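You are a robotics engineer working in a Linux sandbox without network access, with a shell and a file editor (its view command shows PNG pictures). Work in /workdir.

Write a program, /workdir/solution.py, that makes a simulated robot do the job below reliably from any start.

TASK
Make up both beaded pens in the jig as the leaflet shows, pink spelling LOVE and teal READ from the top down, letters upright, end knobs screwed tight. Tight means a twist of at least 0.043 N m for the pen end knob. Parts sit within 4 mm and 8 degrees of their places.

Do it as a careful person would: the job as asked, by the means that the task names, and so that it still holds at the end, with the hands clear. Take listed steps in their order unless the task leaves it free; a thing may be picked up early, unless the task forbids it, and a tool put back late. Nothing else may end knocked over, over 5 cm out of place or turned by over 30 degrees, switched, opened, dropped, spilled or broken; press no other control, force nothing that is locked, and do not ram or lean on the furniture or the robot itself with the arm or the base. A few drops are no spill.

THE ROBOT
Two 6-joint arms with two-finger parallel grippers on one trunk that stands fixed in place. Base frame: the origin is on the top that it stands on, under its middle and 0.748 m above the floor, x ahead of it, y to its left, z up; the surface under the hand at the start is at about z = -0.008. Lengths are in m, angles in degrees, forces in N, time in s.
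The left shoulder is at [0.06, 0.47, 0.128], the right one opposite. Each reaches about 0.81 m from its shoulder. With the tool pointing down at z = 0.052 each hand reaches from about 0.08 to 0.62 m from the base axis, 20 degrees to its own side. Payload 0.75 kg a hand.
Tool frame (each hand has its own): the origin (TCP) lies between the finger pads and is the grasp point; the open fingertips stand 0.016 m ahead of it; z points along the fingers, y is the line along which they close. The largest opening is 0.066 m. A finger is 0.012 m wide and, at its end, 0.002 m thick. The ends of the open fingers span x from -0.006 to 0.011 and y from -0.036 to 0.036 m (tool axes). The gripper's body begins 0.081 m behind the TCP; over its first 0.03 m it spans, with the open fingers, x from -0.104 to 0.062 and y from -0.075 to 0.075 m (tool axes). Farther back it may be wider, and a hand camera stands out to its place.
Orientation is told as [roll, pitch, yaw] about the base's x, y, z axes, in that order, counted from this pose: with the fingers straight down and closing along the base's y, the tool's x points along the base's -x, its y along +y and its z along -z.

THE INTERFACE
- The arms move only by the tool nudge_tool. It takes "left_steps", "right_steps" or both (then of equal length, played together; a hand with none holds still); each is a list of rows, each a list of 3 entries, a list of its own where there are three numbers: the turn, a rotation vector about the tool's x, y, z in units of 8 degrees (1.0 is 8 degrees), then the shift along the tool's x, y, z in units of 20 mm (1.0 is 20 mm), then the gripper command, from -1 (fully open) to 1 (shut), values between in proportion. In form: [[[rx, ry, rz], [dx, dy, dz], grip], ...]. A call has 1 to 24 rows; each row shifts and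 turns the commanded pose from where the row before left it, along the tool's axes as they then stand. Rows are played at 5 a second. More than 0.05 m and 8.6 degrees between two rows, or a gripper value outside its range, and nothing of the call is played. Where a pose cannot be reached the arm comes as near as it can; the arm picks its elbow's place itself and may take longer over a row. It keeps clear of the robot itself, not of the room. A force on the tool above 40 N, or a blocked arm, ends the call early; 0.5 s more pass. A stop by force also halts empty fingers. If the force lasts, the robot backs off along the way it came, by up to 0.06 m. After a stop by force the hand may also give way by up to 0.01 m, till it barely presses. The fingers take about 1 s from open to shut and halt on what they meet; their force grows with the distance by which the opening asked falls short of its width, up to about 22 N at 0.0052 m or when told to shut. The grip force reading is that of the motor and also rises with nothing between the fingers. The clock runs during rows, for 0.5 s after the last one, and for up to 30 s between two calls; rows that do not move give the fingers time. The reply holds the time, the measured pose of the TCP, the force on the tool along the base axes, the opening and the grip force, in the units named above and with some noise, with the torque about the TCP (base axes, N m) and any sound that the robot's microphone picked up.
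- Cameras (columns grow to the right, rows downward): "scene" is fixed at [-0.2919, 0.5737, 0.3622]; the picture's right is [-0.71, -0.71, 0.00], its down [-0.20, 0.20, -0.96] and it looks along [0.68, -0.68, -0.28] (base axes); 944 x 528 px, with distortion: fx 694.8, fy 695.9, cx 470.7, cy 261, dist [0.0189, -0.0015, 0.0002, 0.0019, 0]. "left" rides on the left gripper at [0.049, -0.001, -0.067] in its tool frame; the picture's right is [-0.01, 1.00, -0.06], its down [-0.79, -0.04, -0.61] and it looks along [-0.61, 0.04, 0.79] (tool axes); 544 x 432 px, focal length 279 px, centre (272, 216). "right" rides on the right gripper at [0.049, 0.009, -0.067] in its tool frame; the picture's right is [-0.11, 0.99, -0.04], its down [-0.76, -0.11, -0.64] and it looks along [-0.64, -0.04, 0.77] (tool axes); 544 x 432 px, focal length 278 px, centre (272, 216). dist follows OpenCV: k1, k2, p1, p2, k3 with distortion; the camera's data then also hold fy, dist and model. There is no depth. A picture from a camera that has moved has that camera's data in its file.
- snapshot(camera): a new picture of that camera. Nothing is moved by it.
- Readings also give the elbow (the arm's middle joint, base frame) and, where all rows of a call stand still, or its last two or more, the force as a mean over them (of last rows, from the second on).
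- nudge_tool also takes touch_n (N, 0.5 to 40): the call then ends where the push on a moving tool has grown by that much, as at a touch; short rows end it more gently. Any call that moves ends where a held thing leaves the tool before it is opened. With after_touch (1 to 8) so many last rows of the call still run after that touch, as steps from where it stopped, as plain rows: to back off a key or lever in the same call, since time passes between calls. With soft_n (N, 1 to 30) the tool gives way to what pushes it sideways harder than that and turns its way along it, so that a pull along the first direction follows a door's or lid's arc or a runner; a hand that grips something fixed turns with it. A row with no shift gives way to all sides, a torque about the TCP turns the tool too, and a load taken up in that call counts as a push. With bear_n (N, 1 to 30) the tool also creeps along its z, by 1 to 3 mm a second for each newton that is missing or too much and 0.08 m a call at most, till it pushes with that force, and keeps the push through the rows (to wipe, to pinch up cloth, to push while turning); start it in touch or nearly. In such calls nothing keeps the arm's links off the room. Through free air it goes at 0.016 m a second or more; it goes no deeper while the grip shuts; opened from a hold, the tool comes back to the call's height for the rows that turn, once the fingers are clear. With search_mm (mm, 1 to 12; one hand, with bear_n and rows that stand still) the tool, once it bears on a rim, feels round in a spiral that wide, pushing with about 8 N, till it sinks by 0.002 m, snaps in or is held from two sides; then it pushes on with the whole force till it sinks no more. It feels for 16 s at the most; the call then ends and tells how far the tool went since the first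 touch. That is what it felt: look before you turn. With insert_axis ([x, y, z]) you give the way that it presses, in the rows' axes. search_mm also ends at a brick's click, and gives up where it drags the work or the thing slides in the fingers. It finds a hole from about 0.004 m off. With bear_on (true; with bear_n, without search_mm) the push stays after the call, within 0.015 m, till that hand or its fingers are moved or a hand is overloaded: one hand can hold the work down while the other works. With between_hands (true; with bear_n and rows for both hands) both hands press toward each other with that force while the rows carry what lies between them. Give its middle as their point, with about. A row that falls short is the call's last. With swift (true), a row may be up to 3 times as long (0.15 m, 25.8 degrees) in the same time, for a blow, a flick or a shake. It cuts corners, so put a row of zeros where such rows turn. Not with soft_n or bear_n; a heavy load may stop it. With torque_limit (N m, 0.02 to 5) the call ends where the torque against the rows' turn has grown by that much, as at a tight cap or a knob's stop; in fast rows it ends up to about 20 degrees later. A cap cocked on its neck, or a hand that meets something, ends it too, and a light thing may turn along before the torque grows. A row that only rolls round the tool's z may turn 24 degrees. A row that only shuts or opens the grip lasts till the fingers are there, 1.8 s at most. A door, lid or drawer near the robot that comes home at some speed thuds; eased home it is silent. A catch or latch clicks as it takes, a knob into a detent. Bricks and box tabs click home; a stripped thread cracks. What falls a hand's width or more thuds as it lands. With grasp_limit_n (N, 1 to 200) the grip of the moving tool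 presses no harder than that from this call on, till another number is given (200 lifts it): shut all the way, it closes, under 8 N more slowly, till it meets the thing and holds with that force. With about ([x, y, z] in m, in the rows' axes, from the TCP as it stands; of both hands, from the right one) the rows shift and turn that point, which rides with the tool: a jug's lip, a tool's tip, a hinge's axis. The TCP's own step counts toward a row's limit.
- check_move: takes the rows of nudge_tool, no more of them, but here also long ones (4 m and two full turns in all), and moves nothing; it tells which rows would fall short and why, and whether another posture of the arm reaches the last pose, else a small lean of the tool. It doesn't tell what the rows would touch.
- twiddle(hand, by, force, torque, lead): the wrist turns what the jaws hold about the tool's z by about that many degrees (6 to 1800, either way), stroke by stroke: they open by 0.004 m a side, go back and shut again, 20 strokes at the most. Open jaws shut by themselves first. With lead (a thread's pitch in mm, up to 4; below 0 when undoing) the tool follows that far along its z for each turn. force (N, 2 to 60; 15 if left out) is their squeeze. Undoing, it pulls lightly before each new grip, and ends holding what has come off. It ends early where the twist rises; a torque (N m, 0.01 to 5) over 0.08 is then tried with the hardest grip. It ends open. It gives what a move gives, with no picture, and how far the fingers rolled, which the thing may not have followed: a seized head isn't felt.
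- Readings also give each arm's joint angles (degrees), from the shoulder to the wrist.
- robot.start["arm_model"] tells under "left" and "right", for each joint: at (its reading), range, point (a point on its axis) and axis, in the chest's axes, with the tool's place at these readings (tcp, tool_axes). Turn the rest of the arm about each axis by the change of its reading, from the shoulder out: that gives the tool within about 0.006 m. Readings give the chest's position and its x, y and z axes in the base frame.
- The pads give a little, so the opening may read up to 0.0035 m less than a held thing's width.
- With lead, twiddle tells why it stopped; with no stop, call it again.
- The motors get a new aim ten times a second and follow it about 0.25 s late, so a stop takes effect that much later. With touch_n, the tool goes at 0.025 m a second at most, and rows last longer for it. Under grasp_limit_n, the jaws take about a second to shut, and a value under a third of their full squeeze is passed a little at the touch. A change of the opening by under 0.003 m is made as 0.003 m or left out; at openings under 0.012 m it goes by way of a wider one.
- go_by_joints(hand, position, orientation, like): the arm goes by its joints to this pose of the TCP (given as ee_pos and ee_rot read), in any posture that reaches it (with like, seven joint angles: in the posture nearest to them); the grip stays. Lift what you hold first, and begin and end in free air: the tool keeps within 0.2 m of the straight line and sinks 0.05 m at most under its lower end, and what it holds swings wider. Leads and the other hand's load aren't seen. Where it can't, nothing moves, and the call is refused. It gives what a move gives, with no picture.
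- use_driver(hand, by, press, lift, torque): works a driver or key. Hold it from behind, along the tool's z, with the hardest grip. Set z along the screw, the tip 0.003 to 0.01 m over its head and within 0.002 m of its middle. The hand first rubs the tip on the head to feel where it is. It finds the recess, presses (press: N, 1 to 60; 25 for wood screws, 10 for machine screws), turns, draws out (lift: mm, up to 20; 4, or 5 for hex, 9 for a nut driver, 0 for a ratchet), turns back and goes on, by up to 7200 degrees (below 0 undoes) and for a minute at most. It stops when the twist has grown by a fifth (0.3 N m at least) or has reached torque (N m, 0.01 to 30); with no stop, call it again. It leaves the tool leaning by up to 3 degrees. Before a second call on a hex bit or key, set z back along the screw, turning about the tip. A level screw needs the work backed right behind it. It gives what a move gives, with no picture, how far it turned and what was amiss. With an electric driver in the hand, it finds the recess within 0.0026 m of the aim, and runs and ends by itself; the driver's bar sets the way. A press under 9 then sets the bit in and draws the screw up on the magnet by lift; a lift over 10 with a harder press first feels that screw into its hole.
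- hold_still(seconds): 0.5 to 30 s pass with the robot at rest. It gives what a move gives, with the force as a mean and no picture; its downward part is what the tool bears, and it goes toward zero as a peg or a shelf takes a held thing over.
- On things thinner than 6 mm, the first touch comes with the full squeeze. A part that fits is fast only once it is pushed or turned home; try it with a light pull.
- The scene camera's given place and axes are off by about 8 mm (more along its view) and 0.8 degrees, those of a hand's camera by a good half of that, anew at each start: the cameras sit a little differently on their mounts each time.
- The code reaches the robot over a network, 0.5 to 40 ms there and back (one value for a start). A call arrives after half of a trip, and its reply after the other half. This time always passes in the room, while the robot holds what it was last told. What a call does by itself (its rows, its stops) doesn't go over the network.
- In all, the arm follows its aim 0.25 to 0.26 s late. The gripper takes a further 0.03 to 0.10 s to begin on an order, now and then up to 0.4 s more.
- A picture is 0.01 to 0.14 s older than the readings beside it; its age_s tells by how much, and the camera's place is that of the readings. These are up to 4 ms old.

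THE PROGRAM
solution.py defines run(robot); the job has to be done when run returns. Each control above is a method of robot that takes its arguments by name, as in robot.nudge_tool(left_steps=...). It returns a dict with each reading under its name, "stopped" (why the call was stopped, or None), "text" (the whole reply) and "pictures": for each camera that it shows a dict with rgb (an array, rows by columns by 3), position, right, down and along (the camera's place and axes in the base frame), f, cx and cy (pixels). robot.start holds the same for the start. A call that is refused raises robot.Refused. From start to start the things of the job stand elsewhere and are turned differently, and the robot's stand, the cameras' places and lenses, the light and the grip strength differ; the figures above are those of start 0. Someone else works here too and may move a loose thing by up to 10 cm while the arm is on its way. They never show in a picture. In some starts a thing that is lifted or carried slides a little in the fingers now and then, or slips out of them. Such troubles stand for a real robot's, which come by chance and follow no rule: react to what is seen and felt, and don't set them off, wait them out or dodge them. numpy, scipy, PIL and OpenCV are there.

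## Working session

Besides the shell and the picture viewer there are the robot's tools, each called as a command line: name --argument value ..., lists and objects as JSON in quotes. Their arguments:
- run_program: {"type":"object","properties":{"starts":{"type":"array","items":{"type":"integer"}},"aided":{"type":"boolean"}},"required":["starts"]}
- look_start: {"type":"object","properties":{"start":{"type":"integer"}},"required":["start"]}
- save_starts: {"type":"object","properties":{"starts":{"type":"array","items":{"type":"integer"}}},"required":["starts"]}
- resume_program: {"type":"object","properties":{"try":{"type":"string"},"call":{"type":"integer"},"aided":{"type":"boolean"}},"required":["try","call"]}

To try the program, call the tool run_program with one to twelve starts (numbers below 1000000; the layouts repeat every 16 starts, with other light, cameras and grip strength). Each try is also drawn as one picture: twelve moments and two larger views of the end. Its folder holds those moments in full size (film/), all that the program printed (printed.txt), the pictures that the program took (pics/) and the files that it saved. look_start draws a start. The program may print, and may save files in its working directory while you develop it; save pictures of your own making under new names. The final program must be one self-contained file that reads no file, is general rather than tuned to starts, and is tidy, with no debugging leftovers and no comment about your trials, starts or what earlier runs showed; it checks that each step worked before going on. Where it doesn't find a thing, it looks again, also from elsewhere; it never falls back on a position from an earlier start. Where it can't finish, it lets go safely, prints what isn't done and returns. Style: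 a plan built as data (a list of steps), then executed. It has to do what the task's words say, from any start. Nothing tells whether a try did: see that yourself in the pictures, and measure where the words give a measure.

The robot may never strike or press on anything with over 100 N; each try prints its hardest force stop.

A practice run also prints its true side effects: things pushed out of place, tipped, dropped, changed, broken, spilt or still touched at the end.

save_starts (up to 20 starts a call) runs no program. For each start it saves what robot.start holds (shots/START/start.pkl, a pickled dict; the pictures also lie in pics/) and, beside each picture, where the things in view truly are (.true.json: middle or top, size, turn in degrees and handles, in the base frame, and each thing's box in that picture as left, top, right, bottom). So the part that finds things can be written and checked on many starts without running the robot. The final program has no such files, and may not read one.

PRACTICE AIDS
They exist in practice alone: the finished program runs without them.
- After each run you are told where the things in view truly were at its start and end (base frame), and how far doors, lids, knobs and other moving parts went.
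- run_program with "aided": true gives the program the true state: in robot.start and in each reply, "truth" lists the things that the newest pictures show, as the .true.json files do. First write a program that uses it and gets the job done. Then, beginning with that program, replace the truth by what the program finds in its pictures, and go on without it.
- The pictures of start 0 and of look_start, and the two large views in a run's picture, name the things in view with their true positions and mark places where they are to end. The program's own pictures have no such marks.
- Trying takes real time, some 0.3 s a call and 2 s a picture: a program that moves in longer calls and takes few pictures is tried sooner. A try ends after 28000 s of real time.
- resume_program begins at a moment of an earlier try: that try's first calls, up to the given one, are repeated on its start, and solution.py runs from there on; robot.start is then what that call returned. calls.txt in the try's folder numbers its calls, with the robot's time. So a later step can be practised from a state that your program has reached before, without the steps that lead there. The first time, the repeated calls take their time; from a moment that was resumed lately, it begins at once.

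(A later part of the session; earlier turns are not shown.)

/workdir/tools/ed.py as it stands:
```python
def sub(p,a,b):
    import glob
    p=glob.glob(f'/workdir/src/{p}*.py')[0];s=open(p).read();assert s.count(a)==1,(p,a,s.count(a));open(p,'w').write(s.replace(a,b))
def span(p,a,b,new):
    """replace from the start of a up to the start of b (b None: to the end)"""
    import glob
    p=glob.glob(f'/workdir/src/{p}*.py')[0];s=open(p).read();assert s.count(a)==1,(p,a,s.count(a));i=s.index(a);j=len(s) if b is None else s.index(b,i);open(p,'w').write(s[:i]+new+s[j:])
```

View /workdir/v/a.png

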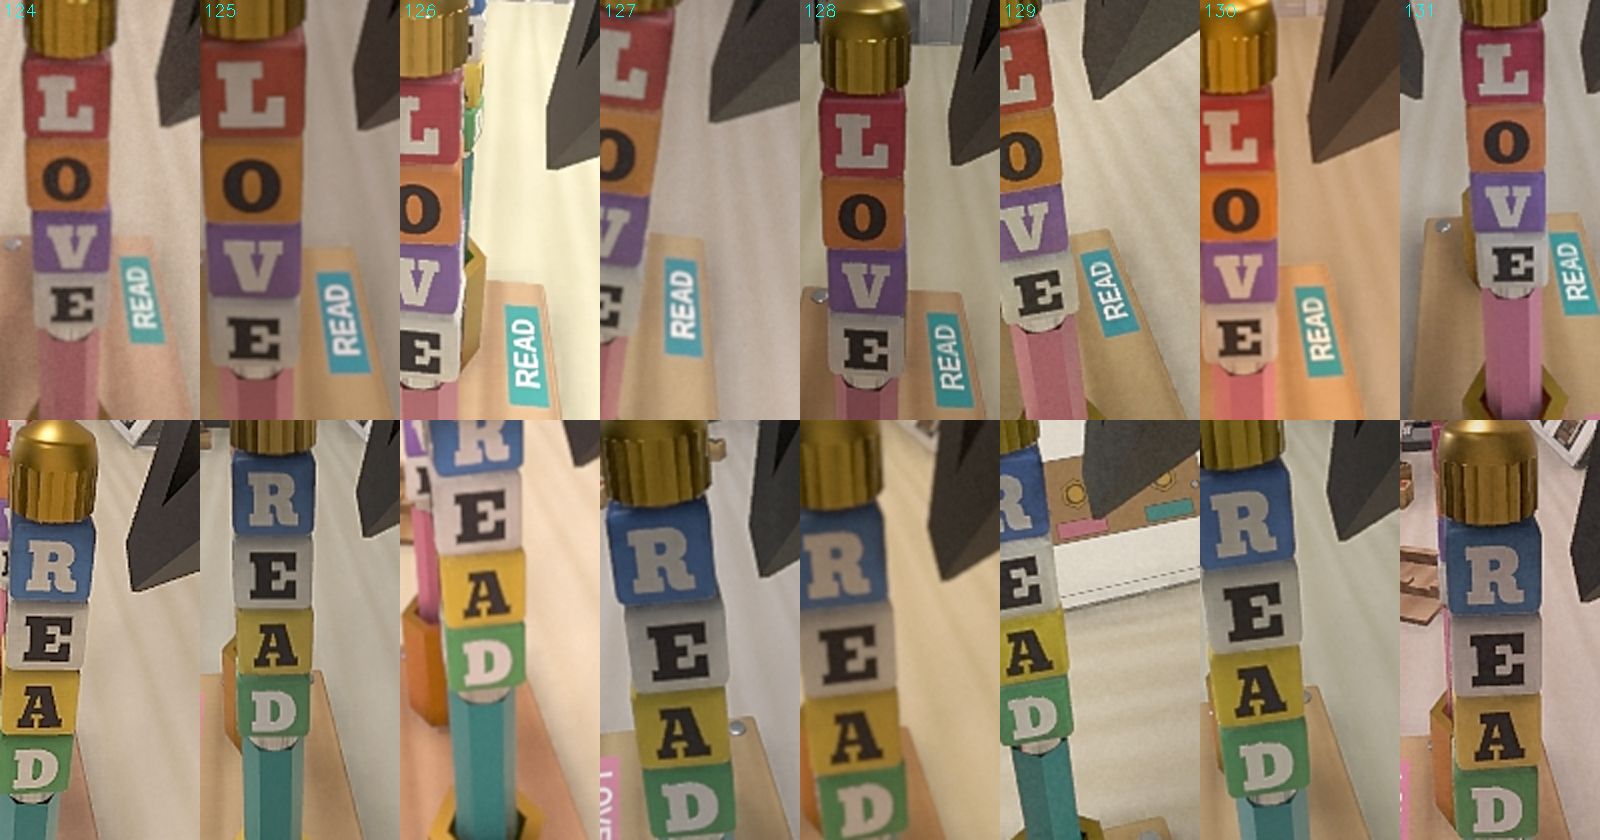

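```bash
cd /workdir; ls runs | tail -30; cat tools/ln.py tools/e.py tools/build.py tools/dbg.py
```

```text
038_start102
038_start103
038_start104
038_start105
038_start106
038_start107
039_start107
039_start108
039_start109
039_start110
039_start111
039_start112
039_start113
039_start115
040_start116
040_start117
040_start118
040_start119
040_start120
040_start121
040_start122
040_start123
041_start124
041_start125
041_start126
041_start127
041_start128
041_start129
041_start130
041_start131
# lean (knob minus barrel middle, mm) over the end of a run
import sys,pickle,numpy as np,re,glob
for D in [d for a in sys.argv[1:] for d in sorted(glob.glob('/workdir/runs/'+a.replace('_','_start')))]:
    log=pickle.load(open(D+'/log.pkl','rb'))
    S={int(m[1]):m[2][:2]+m[3][0] for m in re.finditer(r'#(\d+) STEP \d+ (\w+) .*\((\w+) pen',open(D+'/dbg.txt').read())}
    for pen in ('pink','teal'):
        out=[];last=np.array([9,9]);i0=[k for k,v in S.items() if v=='sqp'][0]
        for i in range(i0-30,len(log)):
            if i in S: out.append('|'+S[i])
            T=log[i][2].get('truth',[]);B=[u for u in T if pen+' pen' in u['name']]
            K=[t for t in T if B and 'knob' in t['name'] and np.linalg.norm(np.subtract(B[0]['centre'],t['centre'])[:2])<.02]
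            if K and log[i][0]=='snapshot':
                y=1000*np.subtract(K[0]['centre'],B[0]['centre'])[:2];tl=B[0]['tilt']
                if np.linalg.norm(y-last)>.9: out.append(f'{y[0]:.1f},{y[1]:.1f}');last=y
        print(D[-3:],pen[0],*out[:3],'..' if len(out)>9 else '',*out[3:][-6:],f'END {y[0]:.1f},{y[1]:.1f} {tl}')
# usage: e.py run -> for each start the last picture of squaring the pink and the teal pen
import sys,glob,os,cv2,json,numpy as np
num=lambda f:int(os.path.basename(f).split('_')[0]);cols=[]
for d in sorted(glob.glob(f'/workdir/runs/{sys.argv[1]}_start*')):
    F=sorted(glob.glob(d+'/pics/*.png'),key=num);P=[np.array(json.load(open(f[:-3]+'json'))['position']) for f in F]
    k=max(i for i in range(len(F)-1) if np.linalg.norm(P[i][:2]-P[-1][:2])>.06)
    ims=[cv2.resize(cv2.imread(f)[::-1,::-1][190:400,250:350],None,fx=2,fy=2,interpolation=cv2.INTER_CUBIC) for f in (F[k],F[-1])]
    im=np.vstack(ims);im=np.uint8(255*(im/255)**.75);cv2.putText(im,d[-3:],(3,16),0,.55,(255,255,0),1);cols.append(im)
cv2.imwrite('/workdir/v/a.png',np.hstack(cols))
# usage: build.py [exp file]  -> solution.py ; with --final strips the DBG lines
import sys,glob,re
src=''.join(open(f).read() for f in sorted(glob.glob('/workdir/src/[0-9]*.py')))
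if '--final' in sys.argv:
    src=''.join(l for l in src.splitlines(True) if not l.lstrip().startswith('DBG'))
    src=src.rstrip()+'\n'
else:
    src+=open('/workdir/tools/dbg.py').read()
    if len(sys.argv)>1: src+=open(sys.argv[1]).read()
    src+='\n_run=run\ndef run(robot):\n    r=Rec(robot)\n    try: _run(r)\n    except Exception:\n        import traceback;DBG(traceback.format_exc()[-900:]);print("CRASH")\n    finally: r.save()\n'
compile(src,'solution.py','exec')
open('/workdir/solution.py','w').write(src)

import pickle,time
np.set_printoptions(suppress=True,linewidth=200,precision=3)
REC=[None]
def _f(a):
    if isinstance(a,(float,np.floating)): return f'{a:.3f}'.rstrip('0')
    if isinstance(a,np.ndarray): return '['+' '.join(_f(x) for x in a.ravel().astype(float))+']'
    if isinstance(a,(list,tuple)): return '('+' '.join(_f(x) for x in a)+')'
    return str(a)
def DBG(*a): print(f'#{len(REC[0].log)-1 if REC[0] else 0}',*[_f(x) for x in a],file=open('dbg.txt','a'))
class Rec:
    def __init__(s,robot):
        s.robot=robot;s.start=robot.start;s.Refused=robot.Refused;s.log=[];REC[0]=s;s.truth=[];s.add('start',{},robot.start)
    def add(s,name,kw,r):
        d={k:v for k,v in r.items() if k!='pictures'}
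        d['pictures']={c:{k:v for k,v in p.items() if k!='rgb'} for c,p in r.get('pictures',{}).items()}
        if r.get('pictures') and 'truth' in r: s.truth=r['truth']
        s.log.append((name,dict(kw),d))
    def __getattr__(s,name):
        def f(**kw):
            r=getattr(s.robot,name)(**kw);s.add(name,kw,r)
            if r['stopped']: DBG('STOP',name,r['stopped'])
            return r
        return f
    def save(s): pickle.dump(s.log,open('log.pkl','wb'))
def TR(name): return [t for t in REC[0].truth if name in t['name']]
def dump(b,name='state.pkl',**more):
    pickle.dump(dict(arms=[{k:v for k,v in a.__dict__.items() if k not in('robot','reply')} for a in b.arms],jig=b.jig,level=b.level,size=b.size,call=len(REC[0].log)-1,**more),open(name,'wb'))
LET=dict(red='L',orange='O',purple='V',white='E',blue='R',yellow='A',green='D')
KINDS=[Kind('barrel','pink'),Kind('barrel','teal')]+[Kind('bead',c,l) for c,l in LET.items()]+[Kind('bead','white','E')]+[Kind('knob','gold')]*2
def TT(name):
    for t in TR(name): DBG('TRUE',t['name'],np.array(t['centre']),t['yaw'],t['tilt'],t['foot_top_z'])
def observe(b,a,p,d=.14):
    o=b.other(a);o.opening=FULL_OPENING
    for dist in (d,d+.05,d+.12):
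      for lean in (60,50,40):
        for dh in (0,-30,30):
            g=o.aimed_at(p,dist,o.bearing(p)+dh*DEG,lean*DEG)
            if b.can_be(o,g,.03,things=a.balls(a.q)): b.go(o,g);return o.look()
def save_all(b,tb,name='state.pkl',**more):
    dump(b,name,parts=[(p.kind.__dict__,p.pose,p.mark) for p in tb.parts],tops=b.tops,**more);DBG('SAVED',name)
def restore(robot,d,name='state.pkl'):
    st=pickle.load(open(f'/workdir/runs/{d}/{name}','rb'));b=Bench(robot)
    for a,v in zip(b.arms,st['arms']):
        a.__dict__.update({k:x for k,x in v.items() if k not in('q','width')})
    b.jig,b.level,b.size,b.tops=st['jig'],st['level'],st['size'],st['tops']
    tb=Table(b,KINDS);tb.parts=[Part(Kind(**k),p,m) for k,p,m in st['parts']]
    return b,tb,st
def save_job(job,n):
    b,tb=job.bench,job.table
    dump(b,f's{n}.pkl',parts=[(p.kind.__dict__,p.pose,p.mark) for p in tb.parts],doubtful=[(p.kind.__dict__,p.pose,p.mark) for p in tb.doubtful],tops=b.tops,open_places=b.open_places,kinds=[k.__dict__ for k in tb.kinds])
def restore_job(robot,d,n):
    st=pickle.load(open(f'/workdir/runs/{d}/s{n}.pkl','rb'));job=Job(robot);b,tb=job.bench,job.table
    for a,v in zip(b.arms,st['arms']):
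        a.__dict__.update({k:x for k,x in v.items() if k not in('q','width')})
    b.jig,b.level,b.size,b.tops,b.open_places=st['jig'],st['level'],st['size'],st['tops'],st['open_places']
    tb.parts=[Part(Kind(**k),p,m) for k,p,m in st['parts']];tb.doubtful=[Part(Kind(**k),p,m) for k,p,m in st['doubtful']];tb.kinds=[Kind(**k) for k in st['kinds']]
    return job
def resume(robot,d,n,stop=99,sweep=False):
    job=restore_job(robot,d,n);b,tb=job.bench,job.table
    if sweep: tb.overview=[tb.scene(v) for a in b.arms for v in b.sweep(a)]
    for i,step in list(enumerate(PLAN))[n:stop]:
        DBG("STEP",i,step);save_job(job,i);job.carry_out(step)
    job.withdraw();return job
Bench.socket=lambda b,p:carry(b.jig,np.array([0,SOCKET_Y[p],0.]))
def yaws(b,a):
    if 'truth' not in b.robot.start: return ''
    jy=heading_of(b.jig[:,0])/DEG;a.look();pen=min(SOCKET_Y,key=lambda p:norm(b.socket(p)[:2]-carry(a.pose,TIPS+.02*EZ)[:2]))
    T=sorted([t for t in REC[0].truth if norm(np.array(t['centre'][:2])-b.socket(pen)[:2])<.02],key=lambda t:t['centre'][2])
    return ' '.join(f"{t['name'][:3]}:{wrap(t['yaw']-jy-30*('barrel' in t['name']),60 if 'barrel' in t['name'] else 90):.0f}" for t in T)
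```

```bash
cd /workdir && cat src/10_geom.py src/20_shapes.py src/30_vision.py
```

```text
"""Makes up two beaded pens in their jig.

The hand cameras are first set against the fingers and the jig, which tells where the
soft arms truly are. A plan of steps (barrels, beads, knobs) is then carried out; each
step looks for its part, watches it in the fingers and checks its own result.
"""
import itertools
from contextlib import suppress
from dataclasses import dataclass, replace
from functools import lru_cache, partial

import cv2
import numpy as np
from numpy.linalg import inv, norm
from scipy.ndimage import binary_erosion, binary_fill_holes
from scipy.optimize import least_squares
from scipy.spatial.transform import Rotation

MM = 0.001
DEG = np.pi / 180
EX, EY, EZ = np.eye(3)


class Trouble(Exception):
    """Something did not work; the step in hand may be tried again."""


class Slipped(Trouble):
    """A move ended early because the fingers lost their hold."""


MISHAPS = (Trouble, ValueError, cv2.error)     # a fit to a poor picture may fail in its sums


# ---------------------------------------------------------------- geometry

def unit(v):
    return v / np.maximum(norm(v, axis=-1, keepdims=True), 1e-12)


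def wrap(angle, period=2 * np.pi):
    return (angle + period / 2) % period - period / 2


def angle_between(a, b):
    return np.arccos(np.clip(unit(a) @ unit(b), -1, 1))


def turn(axis, angle):
    """Pose(s) turned about the coordinate axis 'x', 'y' or 'z'."""
    i, j = {"x": (1, 2), "y": (2, 0), "z": (0, 1)}[axis]
    pose = np.zeros(np.shape(angle) + (4, 4)) + np.eye(4)
    pose[..., i, i] = pose[..., j, j] = np.cos(angle)
    pose[..., j, i] = np.sin(angle)
    pose[..., i, j] = -pose[..., j, i]
    return pose


def shift(offset):
    pose = np.eye(4)
    pose[:3, 3] = offset
    return pose


def screw(six):
    """Pose from a shift and a rotation vector."""
    pose = shift(six[:3])
    pose[:3, :3] = cv2.Rodrigues(np.array(six[3:6], float))[0]
    return pose


def scaled(factor):
    return np.diag([factor, factor, factor, 1.0])


def carry(pose, points):
    return points @ pose[:3, :3].T + pose[:3, 3]


def rotvec(pose):
    return Rotation.from_matrix(pose[:3, :3]).as_rotvec()


def pose_error(goal, pose):
    """Shift and rotation vector, in base axes, that lead from pose to goal."""
    return np.r_[goal[:3, 3] - pose[:3, 3], rotvec(goal @ inv(pose))]


def frame(origin, z_axis, x_hint):
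    pose = shift(origin)
    z_axis = unit(z_axis)
    y_axis = unit(np.cross(z_axis, x_hint))
    pose[:3, :3] = np.c_[np.cross(y_axis, z_axis), y_axis, z_axis]
    return pose


def heading_of(vector):
    return np.arctan2(vector[1], vector[0])


# ---------------------------------------------------------------- the arms' build

SIDE = {"left": 1, "right": -1}
UPPER_ARM = np.array([0.05955, 0, 0.3])
FOREARM = 0.3
WRIST_TO_TCP = 0.1997
JOINT_RANGE = DEG * np.array([[-150, -85, 30, -165, 14, -168], [150, 67, 165, 165, 121, 168]])
TIPS = np.array([0.003, 0, 0.016])     # the middle between the fingertips, tool frame


def shoulder(hand):
    return np.array([0.06, 0.47 * SIDE[hand], 0.128])


def links(hand, q):
    """Poses of the shoulder, elbow, wrist and TCP for joint angles (..., 6)."""
    q = np.moveaxis(q, -1, 0)
    s = -SIDE[hand]
    upper = shift(shoulder(hand)) @ turn("z", s * q[0]) @ turn("y", q[1])
    elbow = upper @ shift(UPPER_ARM) @ turn("y", q[2])
    wrist = elbow @ shift(FOREARM * EZ) @ turn("z", s * q[3]) @ turn("y", q[4])
    return upper, elbow, wrist, wrist @ turn("z", s * q[5]) @ shift(WRIST_TO_TCP * EZ)


def forward(hand, q):
    return links(hand, q)[3]


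def inverse(hand, pose):
    """Joint angles for a TCP pose; beyond reach they are those of a straight elbow."""
    s = -SIDE[hand]
    wrist = pose[:3, 3] - WRIST_TO_TCP * pose[:3, 2] - shoulder(hand)
    upper, crank = norm(UPPER_ARM), np.arctan2(UPPER_ARM[0], UPPER_ARM[2])
    cosine = (wrist @ wrist - upper ** 2 - FOREARM ** 2) / (2 * upper * FOREARM)
    bend = np.arccos(np.clip(cosine, -1, 1))
    dip = (np.arctan2(norm(wrist[:2]), wrist[2])
           - np.arctan2(FOREARM * np.sin(bend), upper + FOREARM * np.cos(bend)))
    rest = (turn("z", heading_of(wrist)) @ turn("y", dip + bend)).T @ pose
    return np.array([s * heading_of(wrist), dip - crank, bend + crank,
                     s * heading_of(rest[:2, 2]), np.arccos(np.clip(rest[2, 2], -1, 1)),
                     s * np.arctan2(rest[2, 1], -rest[2, 0])])


def joint_room(q):
    """How far the joints stay inside their working range; negative outside it."""
    return min(np.min(q - JOINT_RANGE[0]), np.min(JOINT_RANGE[1] - q))


def hand_pose(tips, heading, lean=0.0):
    """Tool pose with the fingertips at a point, pointing down and leaning toward a heading."""
    return shift(tips) @ turn("z", heading) @ turn("y", np.pi - lean) @ shift(-TIPS)


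# ---------------------------------------------------------------- shapes
# Sizes are nominal: the whole set is larger or smaller by one factor, measured on the jig.

SOCKET_Y = {"pink": 42 * MM, "teal": -42 * MM}
SOCKET_TOP = 55.3 * MM
SOCKET_RADIUS = 13.8 * MM
PLATE = MM * np.array([[-41.4, -79.3, 0], [33.0, 79.3, 13.5]])
BEAD_EDGE, BEAD_HOLE = 14.6 * MM, 2.68 * MM
KNOB_RADIUS, KNOB_HEIGHT = 7.55 * MM, 17 * MM
ROD_RADIUS = 2 * MM
PEN_REST = 10 * MM                             # the rest that the barrels lie on
PEN_SEAT = 65 * MM                             # a seated barrel's middle, above the table
PEN_TOP = 178 * MM                             # a finished pen's top, above the table
COLLAR_END, ROD_END = 37.5 * MM, 104 * MM      # along a pen from its barrel's middle
LABEL_X, LABEL_HALF = -30.85 * MM, MM * np.array([6.95, 22.85])


def rectangle(low, high):
    return np.array([[low[0], low[1]], [high[0], low[1]], [high[0], high[1]], [low[0], high[1]]])


def polygon(radius, corners, centre=(0, 0)):
    angles = np.arange(corners) * 2 * np.pi / corners
    return np.c_[np.cos(angles), np.sin(angles)] * radius + centre


def prism_corners(outline, bottom, top):
    return np.array([[*point, z] for point in outline for z in (bottom, top)])


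def sides_of(outline):
    """Start, end and outward normal of each side of an anticlockwise polygon."""
    return [(a, b, unit(np.array([b[1] - a[1], a[0] - b[0], 0])))
            for a, b in zip(outline, np.roll(outline, -1, 0))]


def level_edges(outline, z, faces):
    """Edges round a polygon; faces(normal) gives the normals of the faces that meet there."""
    return [([*a, z], [*b, z], *faces(normal)) for a, b, normal in sides_of(outline)]


def upright_edges(outline, bottom, top):
    sides = sides_of(outline)
    return [([*a, bottom], [*a, top], normal, sides[i - 1][2])
            for i, (a, _, normal) in enumerate(sides)]


class Faceted:
    """A shape of straight edges, each given by its ends and the normals of its two faces."""

    def __init__(self, edges, step, margin=0.0, creases=1.0):
        rows = []
        for a, b, first, second in np.array(edges, float):
            count = max(1, round(norm(b - a) / step))
            for t in margin + (1 - 2 * margin) * (np.arange(count) + 0.5) / count:
                rows.append([a + t * (b - a), unit(b - a), first, second])
        self.points, self.tangents, self.first, self.second = np.swapaxes(rows, 0, 1)
        self.creases = creases

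    def outline(self, eye):
        """Edge points seen from eye: places, tangents, outward (on the rim) and weights."""
        sight = unit(eye - self.points)
        facing = np.c_[(sight * self.first).sum(1), (sight * self.second).sum(1)]
        rim = facing.min(1) < 0
        weight = np.where(rim, 1.0, self.creases) * (facing.max(1) > 0.12)
        return self.points, self.tangents, (self.first + self.second) * rim[:, None], weight


class Convex:
    """A convex shape given by its corners, with edges that may be seen on its faces."""

    def __init__(self, corners, count, markings=None):
        self.corners, self.count, self.markings = corners, count, markings
        self.middle = corners.mean(0)

    def outline(self, eye):
        seen = carry(inv(frame(eye, self.middle - eye, np.array([0.5, 0.7, 0.2]))), self.corners)
        flat = seen[:, :2] / seen[:, 2:]
        loop = cv2.convexHull(np.float32(1000 * flat), returnPoints=False).ravel()
        loop = np.r_[loop, loop[0]]
        run = np.r_[0, np.cumsum(norm(np.diff(flat[loop], axis=0), axis=1))]
        at = np.interp((np.arange(self.count) + 0.5) / self.count * run[-1], run, range(len(run)))
        first, second = self.corners[loop[at.astype(int)]], self.corners[loop[at.astype(int) + 1]]
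        points = first + (second - first) * (at % 1)[:, None]
        outward = unit(np.cross(second - first, points - eye))
        rim = (points, np.cross(outward, unit(points - eye)), outward, np.ones(self.count))
        if self.markings is None:
            return rim
        return tuple(np.concatenate(pair) for pair in zip(rim, self.markings.outline(eye)))


def turned(profile, corners=24):
    """Corners of a shape turned about z from a profile of (radius, height) in mm."""
    return MM * np.vstack([np.c_[polygon(radius, corners), np.full(corners, height)]
                           for radius, height in profile])


def bead_shape(edge=BEAD_EDGE, rounding=0.9 * MM, hole=BEAD_HOLE):
    """A cube with rounded edges and a hole along z, about its middle."""
    signs = np.array(list(itertools.product((1, -1), repeat=3)))
    corner = edge / 2 + rounding * (unit(np.maximum(signs[:-1], 0)) - 1)
    mouths = [side for up in (1, -1) for side in
              level_edges(polygon(hole, 14), up * edge / 2, lambda n: (up * EZ, up * EZ))]
    return Convex((signs[:, None] * corner).reshape(-1, 3), 48, Faceted(mouths, 1.0))


def finger_shape(side):
    """The edges by which a finger's end stands out in its own camera."""
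    near, tip, tip_in, tip_far, far = MM * np.array(
        [[14.3, 14.99, -14], [8.3, 1.73, 16], [8.3, -0.06, 16], [-1.53, -0.06, 16.1],
         [-12.39, 2.97, -14]]) * [1, side, 1]
    toward_camera = unit(np.array([0.55, 0, -0.8]))
    edges = [(a, b, toward_camera + 0.1 * outward, 0.1 * outward - toward_camera)
             for a, b, outward in ((near, tip, EX + side * EY), (tip_in, tip_far, -side * EY),
                                   (tip_far, far, -side * EY))]
    return Faceted(edges, 2 * MM, margin=0.06)


def finger_hulls(width):
    """Convex pieces (corner points, tool frame) that cover both fingers."""
    sections = MM * np.array([
        [[8.4, -0.1, 16], [8.4, 1.8, 16], [-1.6, -0.1, 16.1], [-1.6, 1.8, 16]],
        [[17.6, 4.5, -30], [17.6, 22.1, -30], [-18.2, 4.5, -30], [-18.2, 22, -30]],
        [[31, 6, -48], [31, 28, -48], [-29, 7, -58], [-29, 28, -58]]])
    return [(np.vstack(sections[i:i + 2]) + width / 2 * EY) * [1, side, 1]
            for side in (1, -1) for i in (0, 1)]


def socket_shape():
    outer = polygon(SOCKET_RADIUS, 6)
    edges = (level_edges(outer, SOCKET_TOP, lambda n: (EZ, n))
             + level_edges(outer, PLATE[1, 2], lambda n: (n, -EZ))
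             + upright_edges(outer, PLATE[1, 2], SOCKET_TOP)
             + level_edges(polygon(9.4 * MM, 6), SOCKET_TOP, lambda n: (EZ, EZ)))
    return Faceted(edges, 3 * MM, margin=0.1, creases=0.6)


BEAD = bead_shape()
KNOB = Convex(turned([(7.2, -8.5), (7.55, -8), (7.55, 4), (6.6, 6), (4.2, 7.7), (1.5, 8.5)]), 48)
BARREL = Convex(turned([(5.3, -34), (7, -30), (7, 33)], 6), 90)
FINGERS = {side: finger_shape(side) for side in (1, -1)}
SOCKET = socket_shape()
SOCKET_HULL = prism_corners(polygon(SOCKET_RADIUS, 6), PLATE[1, 2], SOCKET_TOP)
PLATE_HULL = prism_corners(rectangle(*PLATE), *PLATE[:, 2])
PLATE_SHAPE = Faceted(level_edges(rectangle(*PLATE), PLATE[1, 2], lambda n: (EZ, n))
                      + level_edges(rectangle(*PLATE), 0, lambda n: (n, -EZ)),
                      4 * MM, margin=0.04, creases=0)
LABEL = Faceted(level_edges(rectangle(-LABEL_HALF, LABEL_HALF), PLATE[1, 2],
                            lambda n: (EZ + 0.01 * n, 0.01 * n - EZ)), 3 * MM, margin=0.05)


# ---------------------------------------------------------------- pictures

# Hue (degrees), its tolerance and the least saturation of each paint, after white balance.
PAINTS = {"pink": (338, 27, 0.22), "teal": (184, 24, 0.2), "red": (355, 17, 0.38),
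          "orange": (26, 11, 0.45), "yellow": (50, 12, 0.42), "green": (133, 26, 0.24),
          "blue": (219, 16, 0.33), "purple": (268, 28, 0.22), "gold": (42, 17, 0.38),
          "deep gold": (43, 15, 0.57)}


def sample(image, pixels, how=cv2.INTER_LINEAR):
    pixels = pixels.astype(np.float32)
    if pixels.ndim == 2:
        return sample(image, pixels[None], how)[0]
    return cv2.remap(image, pixels[..., 0], pixels[..., 1], how)


class View:
    """A hand camera's picture with the posture that it was taken in."""

    def __init__(self, picture, arm):
        self.arm, self.q, self.width = arm, arm.q.copy(), arm.width
        self.focal = picture["f"]
        self.centre = np.array([picture["cx"], picture["cy"]]) - 0.5
        self.raw = np.array(picture["rgb"], np.uint8)

    @property
    def rgb(self):
        return cv2.GaussianBlur(np.float32(self.raw), (0, 0), 0.6)

    @property
    @lru_cache(4)
    def slopes(self):
        return [cv2.Scharr(self.rgb, -1, *order, scale=1 / 32) for order in ((1, 0), (0, 1))]

    @property
    def pose(self):
        return self.arm.pose_at(self.q) @ self.arm.mount

    def project(self, points):
        """Pixels of points given in the camera's frame."""
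        return points[..., :2] / np.maximum(points[..., 2:], 2 * MM) * self.focal + self.centre

    def pixels(self, points):
        return self.project(carry(inv(self.pose), points))

    def on_level(self, pixels, z):
        """Where the rays through these pixels meet a level plane."""
        pose = self.pose
        flat = (np.asarray(pixels, float) - self.centre) / self.focal
        rays = np.concatenate([flat, np.ones_like(flat[..., :1])], -1) @ pose[:3, :3].T
        return pose[:3, 3] + rays * (z - pose[2, 3]) / np.minimum(rays[..., 2:], -1e-3)

    def covered(self, hulls, margin=2):
        """Mask of what convex bodies (corner points, camera frame) cover."""
        mask = np.zeros(self.raw.shape[:2], np.uint8)
        for corners in hulls:
            if corners[:, 2].min() > 0:
                hull = cv2.convexHull(np.int32(np.round(self.project(corners))))
                cv2.fillConvexPoly(mask, hull, 1)
        return cv2.dilate(mask, np.ones((2 * margin + 1,) * 2, np.uint8)) > 0

    def clear(self, hulls=(), margin=2):
        """Mask of what neither the own fingers nor these bodies (base frame) hide."""
        own = [carry(inv(self.arm.mount), hull) for hull in finger_hulls(self.width)]
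        to_camera = inv(self.pose)
        mask = ~self.covered(own + [carry(to_camera, hull) for hull in hulls], margin)
        mask[:2] = mask[-2:] = mask[:, :2] = mask[:, -2:] = False
        return mask.astype(np.float32)

    @lru_cache(2)
    def hsv(self):
        balanced = cv2.transform(self.rgb, np.diag(self.arm.balance / 255))
        return cv2.split(cv2.cvtColor(balanced, cv2.COLOR_RGB2HSV))

    @lru_cache(12)
    def marks(self, paint):
        """How much each pixel looks like a letter or a hole within that paint, from 0 to 1."""
        hue, saturation, value = self.hsv()
        if paint != "white":
            value = value * saturation * np.maximum(np.cos((hue - PAINTS[paint][0]) * DEG), 0)
        broadest = 15 if paint == "white" else 21
        ground = cv2.morphologyEx(value, cv2.MORPH_CLOSE, np.ones((broadest, broadest)))
        return np.clip(1.5 * (ground - value) / (ground + 0.01), 0, 1).astype(np.float32)

    @lru_cache(24)
    def tint(self, paint):
        """How much each pixel looks like that paint, from 0 to 1."""
        hue, saturation, value = self.hsv()
        bright = value / np.percentile(value[::4, ::4], 70)
        if paint == "black":
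            like = np.clip(1.5 - 1.5 * bright, 0, 1)
        elif paint == "white":
            like = np.clip((0.4 - saturation) / 0.12, 0, 1) * np.clip(5 * bright - 1.7, 0, 1)
        else:
            middle, tolerance, least = PAINTS[paint]
            if paint == "gold":
                ground = (saturation * np.cos((hue - middle) * DEG))[self.clear() > 0]
                least += 0.5 * max(np.median(ground[::7]), 0)
            astray = 180 - abs(180 - abs(hue - middle))
            like = (np.clip(2 - 1.5 * astray / tolerance, 0, 1)
                    * np.clip(0.5 + (saturation - least) / 0.16, 0, 1) * (value > 0.1))
            if paint == "gold":
                like = np.maximum(like, binary_erosion(binary_fill_holes(like > 0.4)))
        return like.astype(np.float32)


def patches(mask, least):
    """Pixel lists (column, row) of the connected patches of a mask."""
    count, labels, stats, _ = cv2.connectedComponentsWithStats(mask.astype(np.uint8))
    return [np.argwhere(labels == i)[:, ::-1] for i in range(1, count)
            if stats[i, cv2.CC_STAT_AREA] >= least]


# ---------------------------------------------------------------- fitting shapes to pictures

@dataclass
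class Sight:
    """A shape in a picture, with the mask of where it can be seen and its paint."""
    view: View
    shape: object
    clear: np.ndarray
    paint: str = None

    def match(self, pose, reach):
        """Seeks the picture's edges within reach (pixels) across the shape's edges."""
        view = self.view
        points, tangents, outward, weight = self.shape.outline(inv(pose)[:3, 3])
        pixels = view.project(carry(pose, points))
        seen = (weight > 0) & (sample(self.clear, pixels) > 0.99)
        if not seen.any():
            return None
        points, pixels, outward, weight = points[seen], pixels[seen], outward[seen], weight[seen]
        along = view.project(carry(pose, points + 1e-4 * tangents[seen])) - pixels
        across = unit(along[:, ::-1] * [1, -1])
        out = view.project(carry(pose, points + 1e-4 * unit(outward))) - pixels
        across *= np.where((across * out).sum(1) < 0, -1, 1)[:, None]

        offsets = np.arange(-reach - 0.5, reach + 0.6, 0.5)
        probes = pixels[:, None] + across[:, None] * offsets[:, None]
        slope = sum(sample(image, probes, cv2.INTER_CUBIC) * across[:, None, i:i + 1]
                    for i, image in enumerate(view.slopes))
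        strength = norm(slope, axis=-1)
        before, here, after = strength[:, :-2], strength[:, 1:-1], strength[:, 2:]
        probes = probes[:, 1:-1]
        peak = (here > before) & (here >= after) & (sample(self.clear, probes) > 0.5)
        bend = np.minimum(before - 2 * here + after, -1e-6)
        gaps = np.where(peak, offsets[1:-1] + 0.25 * (before - after) / bend, 0)
        score = peak * np.sqrt(here) * np.exp(-(gaps / reach) ** 2)
        if self.paint:
            tint, step = view.tint(self.paint), 1.5 * across[:, None]
            fall = sample(tint, probes - step) - sample(tint, probes + step)
            score *= np.where(outward.any(1)[:, None], np.clip(0.25 + fall, 0.05, 1), 1)
        best = np.arange(len(points)), score.argmax(1)
        trust = np.clip((here[best] * peak[best] - 2.5) / 6, 0, 1)
        return points, across, gaps[best], weight, trust


@dataclass
class Fit:
    """The numbers that a fit has found, and how well the pictures bear them out."""
    x: np.ndarray
    found: np.ndarray       # for each sight, how many edge points lie on an edge of the picture
    sought: np.ndarray      # and how many were looked for

    def share(self, sights=slice(None)):
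        return np.sum(self.found[sights]) / max(np.sum(self.sought[sights]), 6)


def fit_shapes(sights, poses, guess, sigma, reaches, prior=None):
    """Finds the numbers x at which each sight's shape, at poses(x), lies on its picture.

    poses(x) lists the shapes' poses in their cameras' frames. x starts at guess and is
    held to prior within about sigma; reaches are the search widths of the rounds.
    """
    x = np.array(guess, float)
    prior = x.copy() if prior is None else prior
    sigma = np.asarray(sigma, float)
    found, sought = np.zeros((2, len(sights)))
    for reach in reaches:
        base = np.array(poses(x))
        change = np.array([poses(x + step) for step in np.diag(1e-3 * sigma)]) - base
        normal, pull = np.eye(len(x)), (prior - x) / sigma
        for i, sight in enumerate(sights):
            matched = sight.match(base[i], reach)
            if matched is None:
                found[i] = sought[i] = 0
                continue
            points, across, gaps, weight, trust = matched
            seen = carry(base[i], points)
            lever = np.c_[across, -(across * seen[:, :2]).sum(1) / seen[:, 2]]
            lever *= 1e3 * sight.view.focal / seen[:, 2:]
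            outer = lever[:, :, None] * np.c_[points, np.ones(len(points))][:, None]
            jacobian = outer.reshape(-1, 12) @ change[:, i, :3].reshape(-1, 12).T
            noise = 0.25 * reach
            firm = weight * trust / (1 + (gaps / noise) ** 2) / (1.5 * noise) ** 2
            normal += jacobian.T @ (jacobian * firm[:, None])
            pull += jacobian.T @ (firm * gaps)
            found[i], sought[i] = weight @ (trust * np.exp(-gaps ** 2)), weight.sum()
        x += sigma * np.linalg.solve(normal, pull)
    return Fit(x, found, sought)
```

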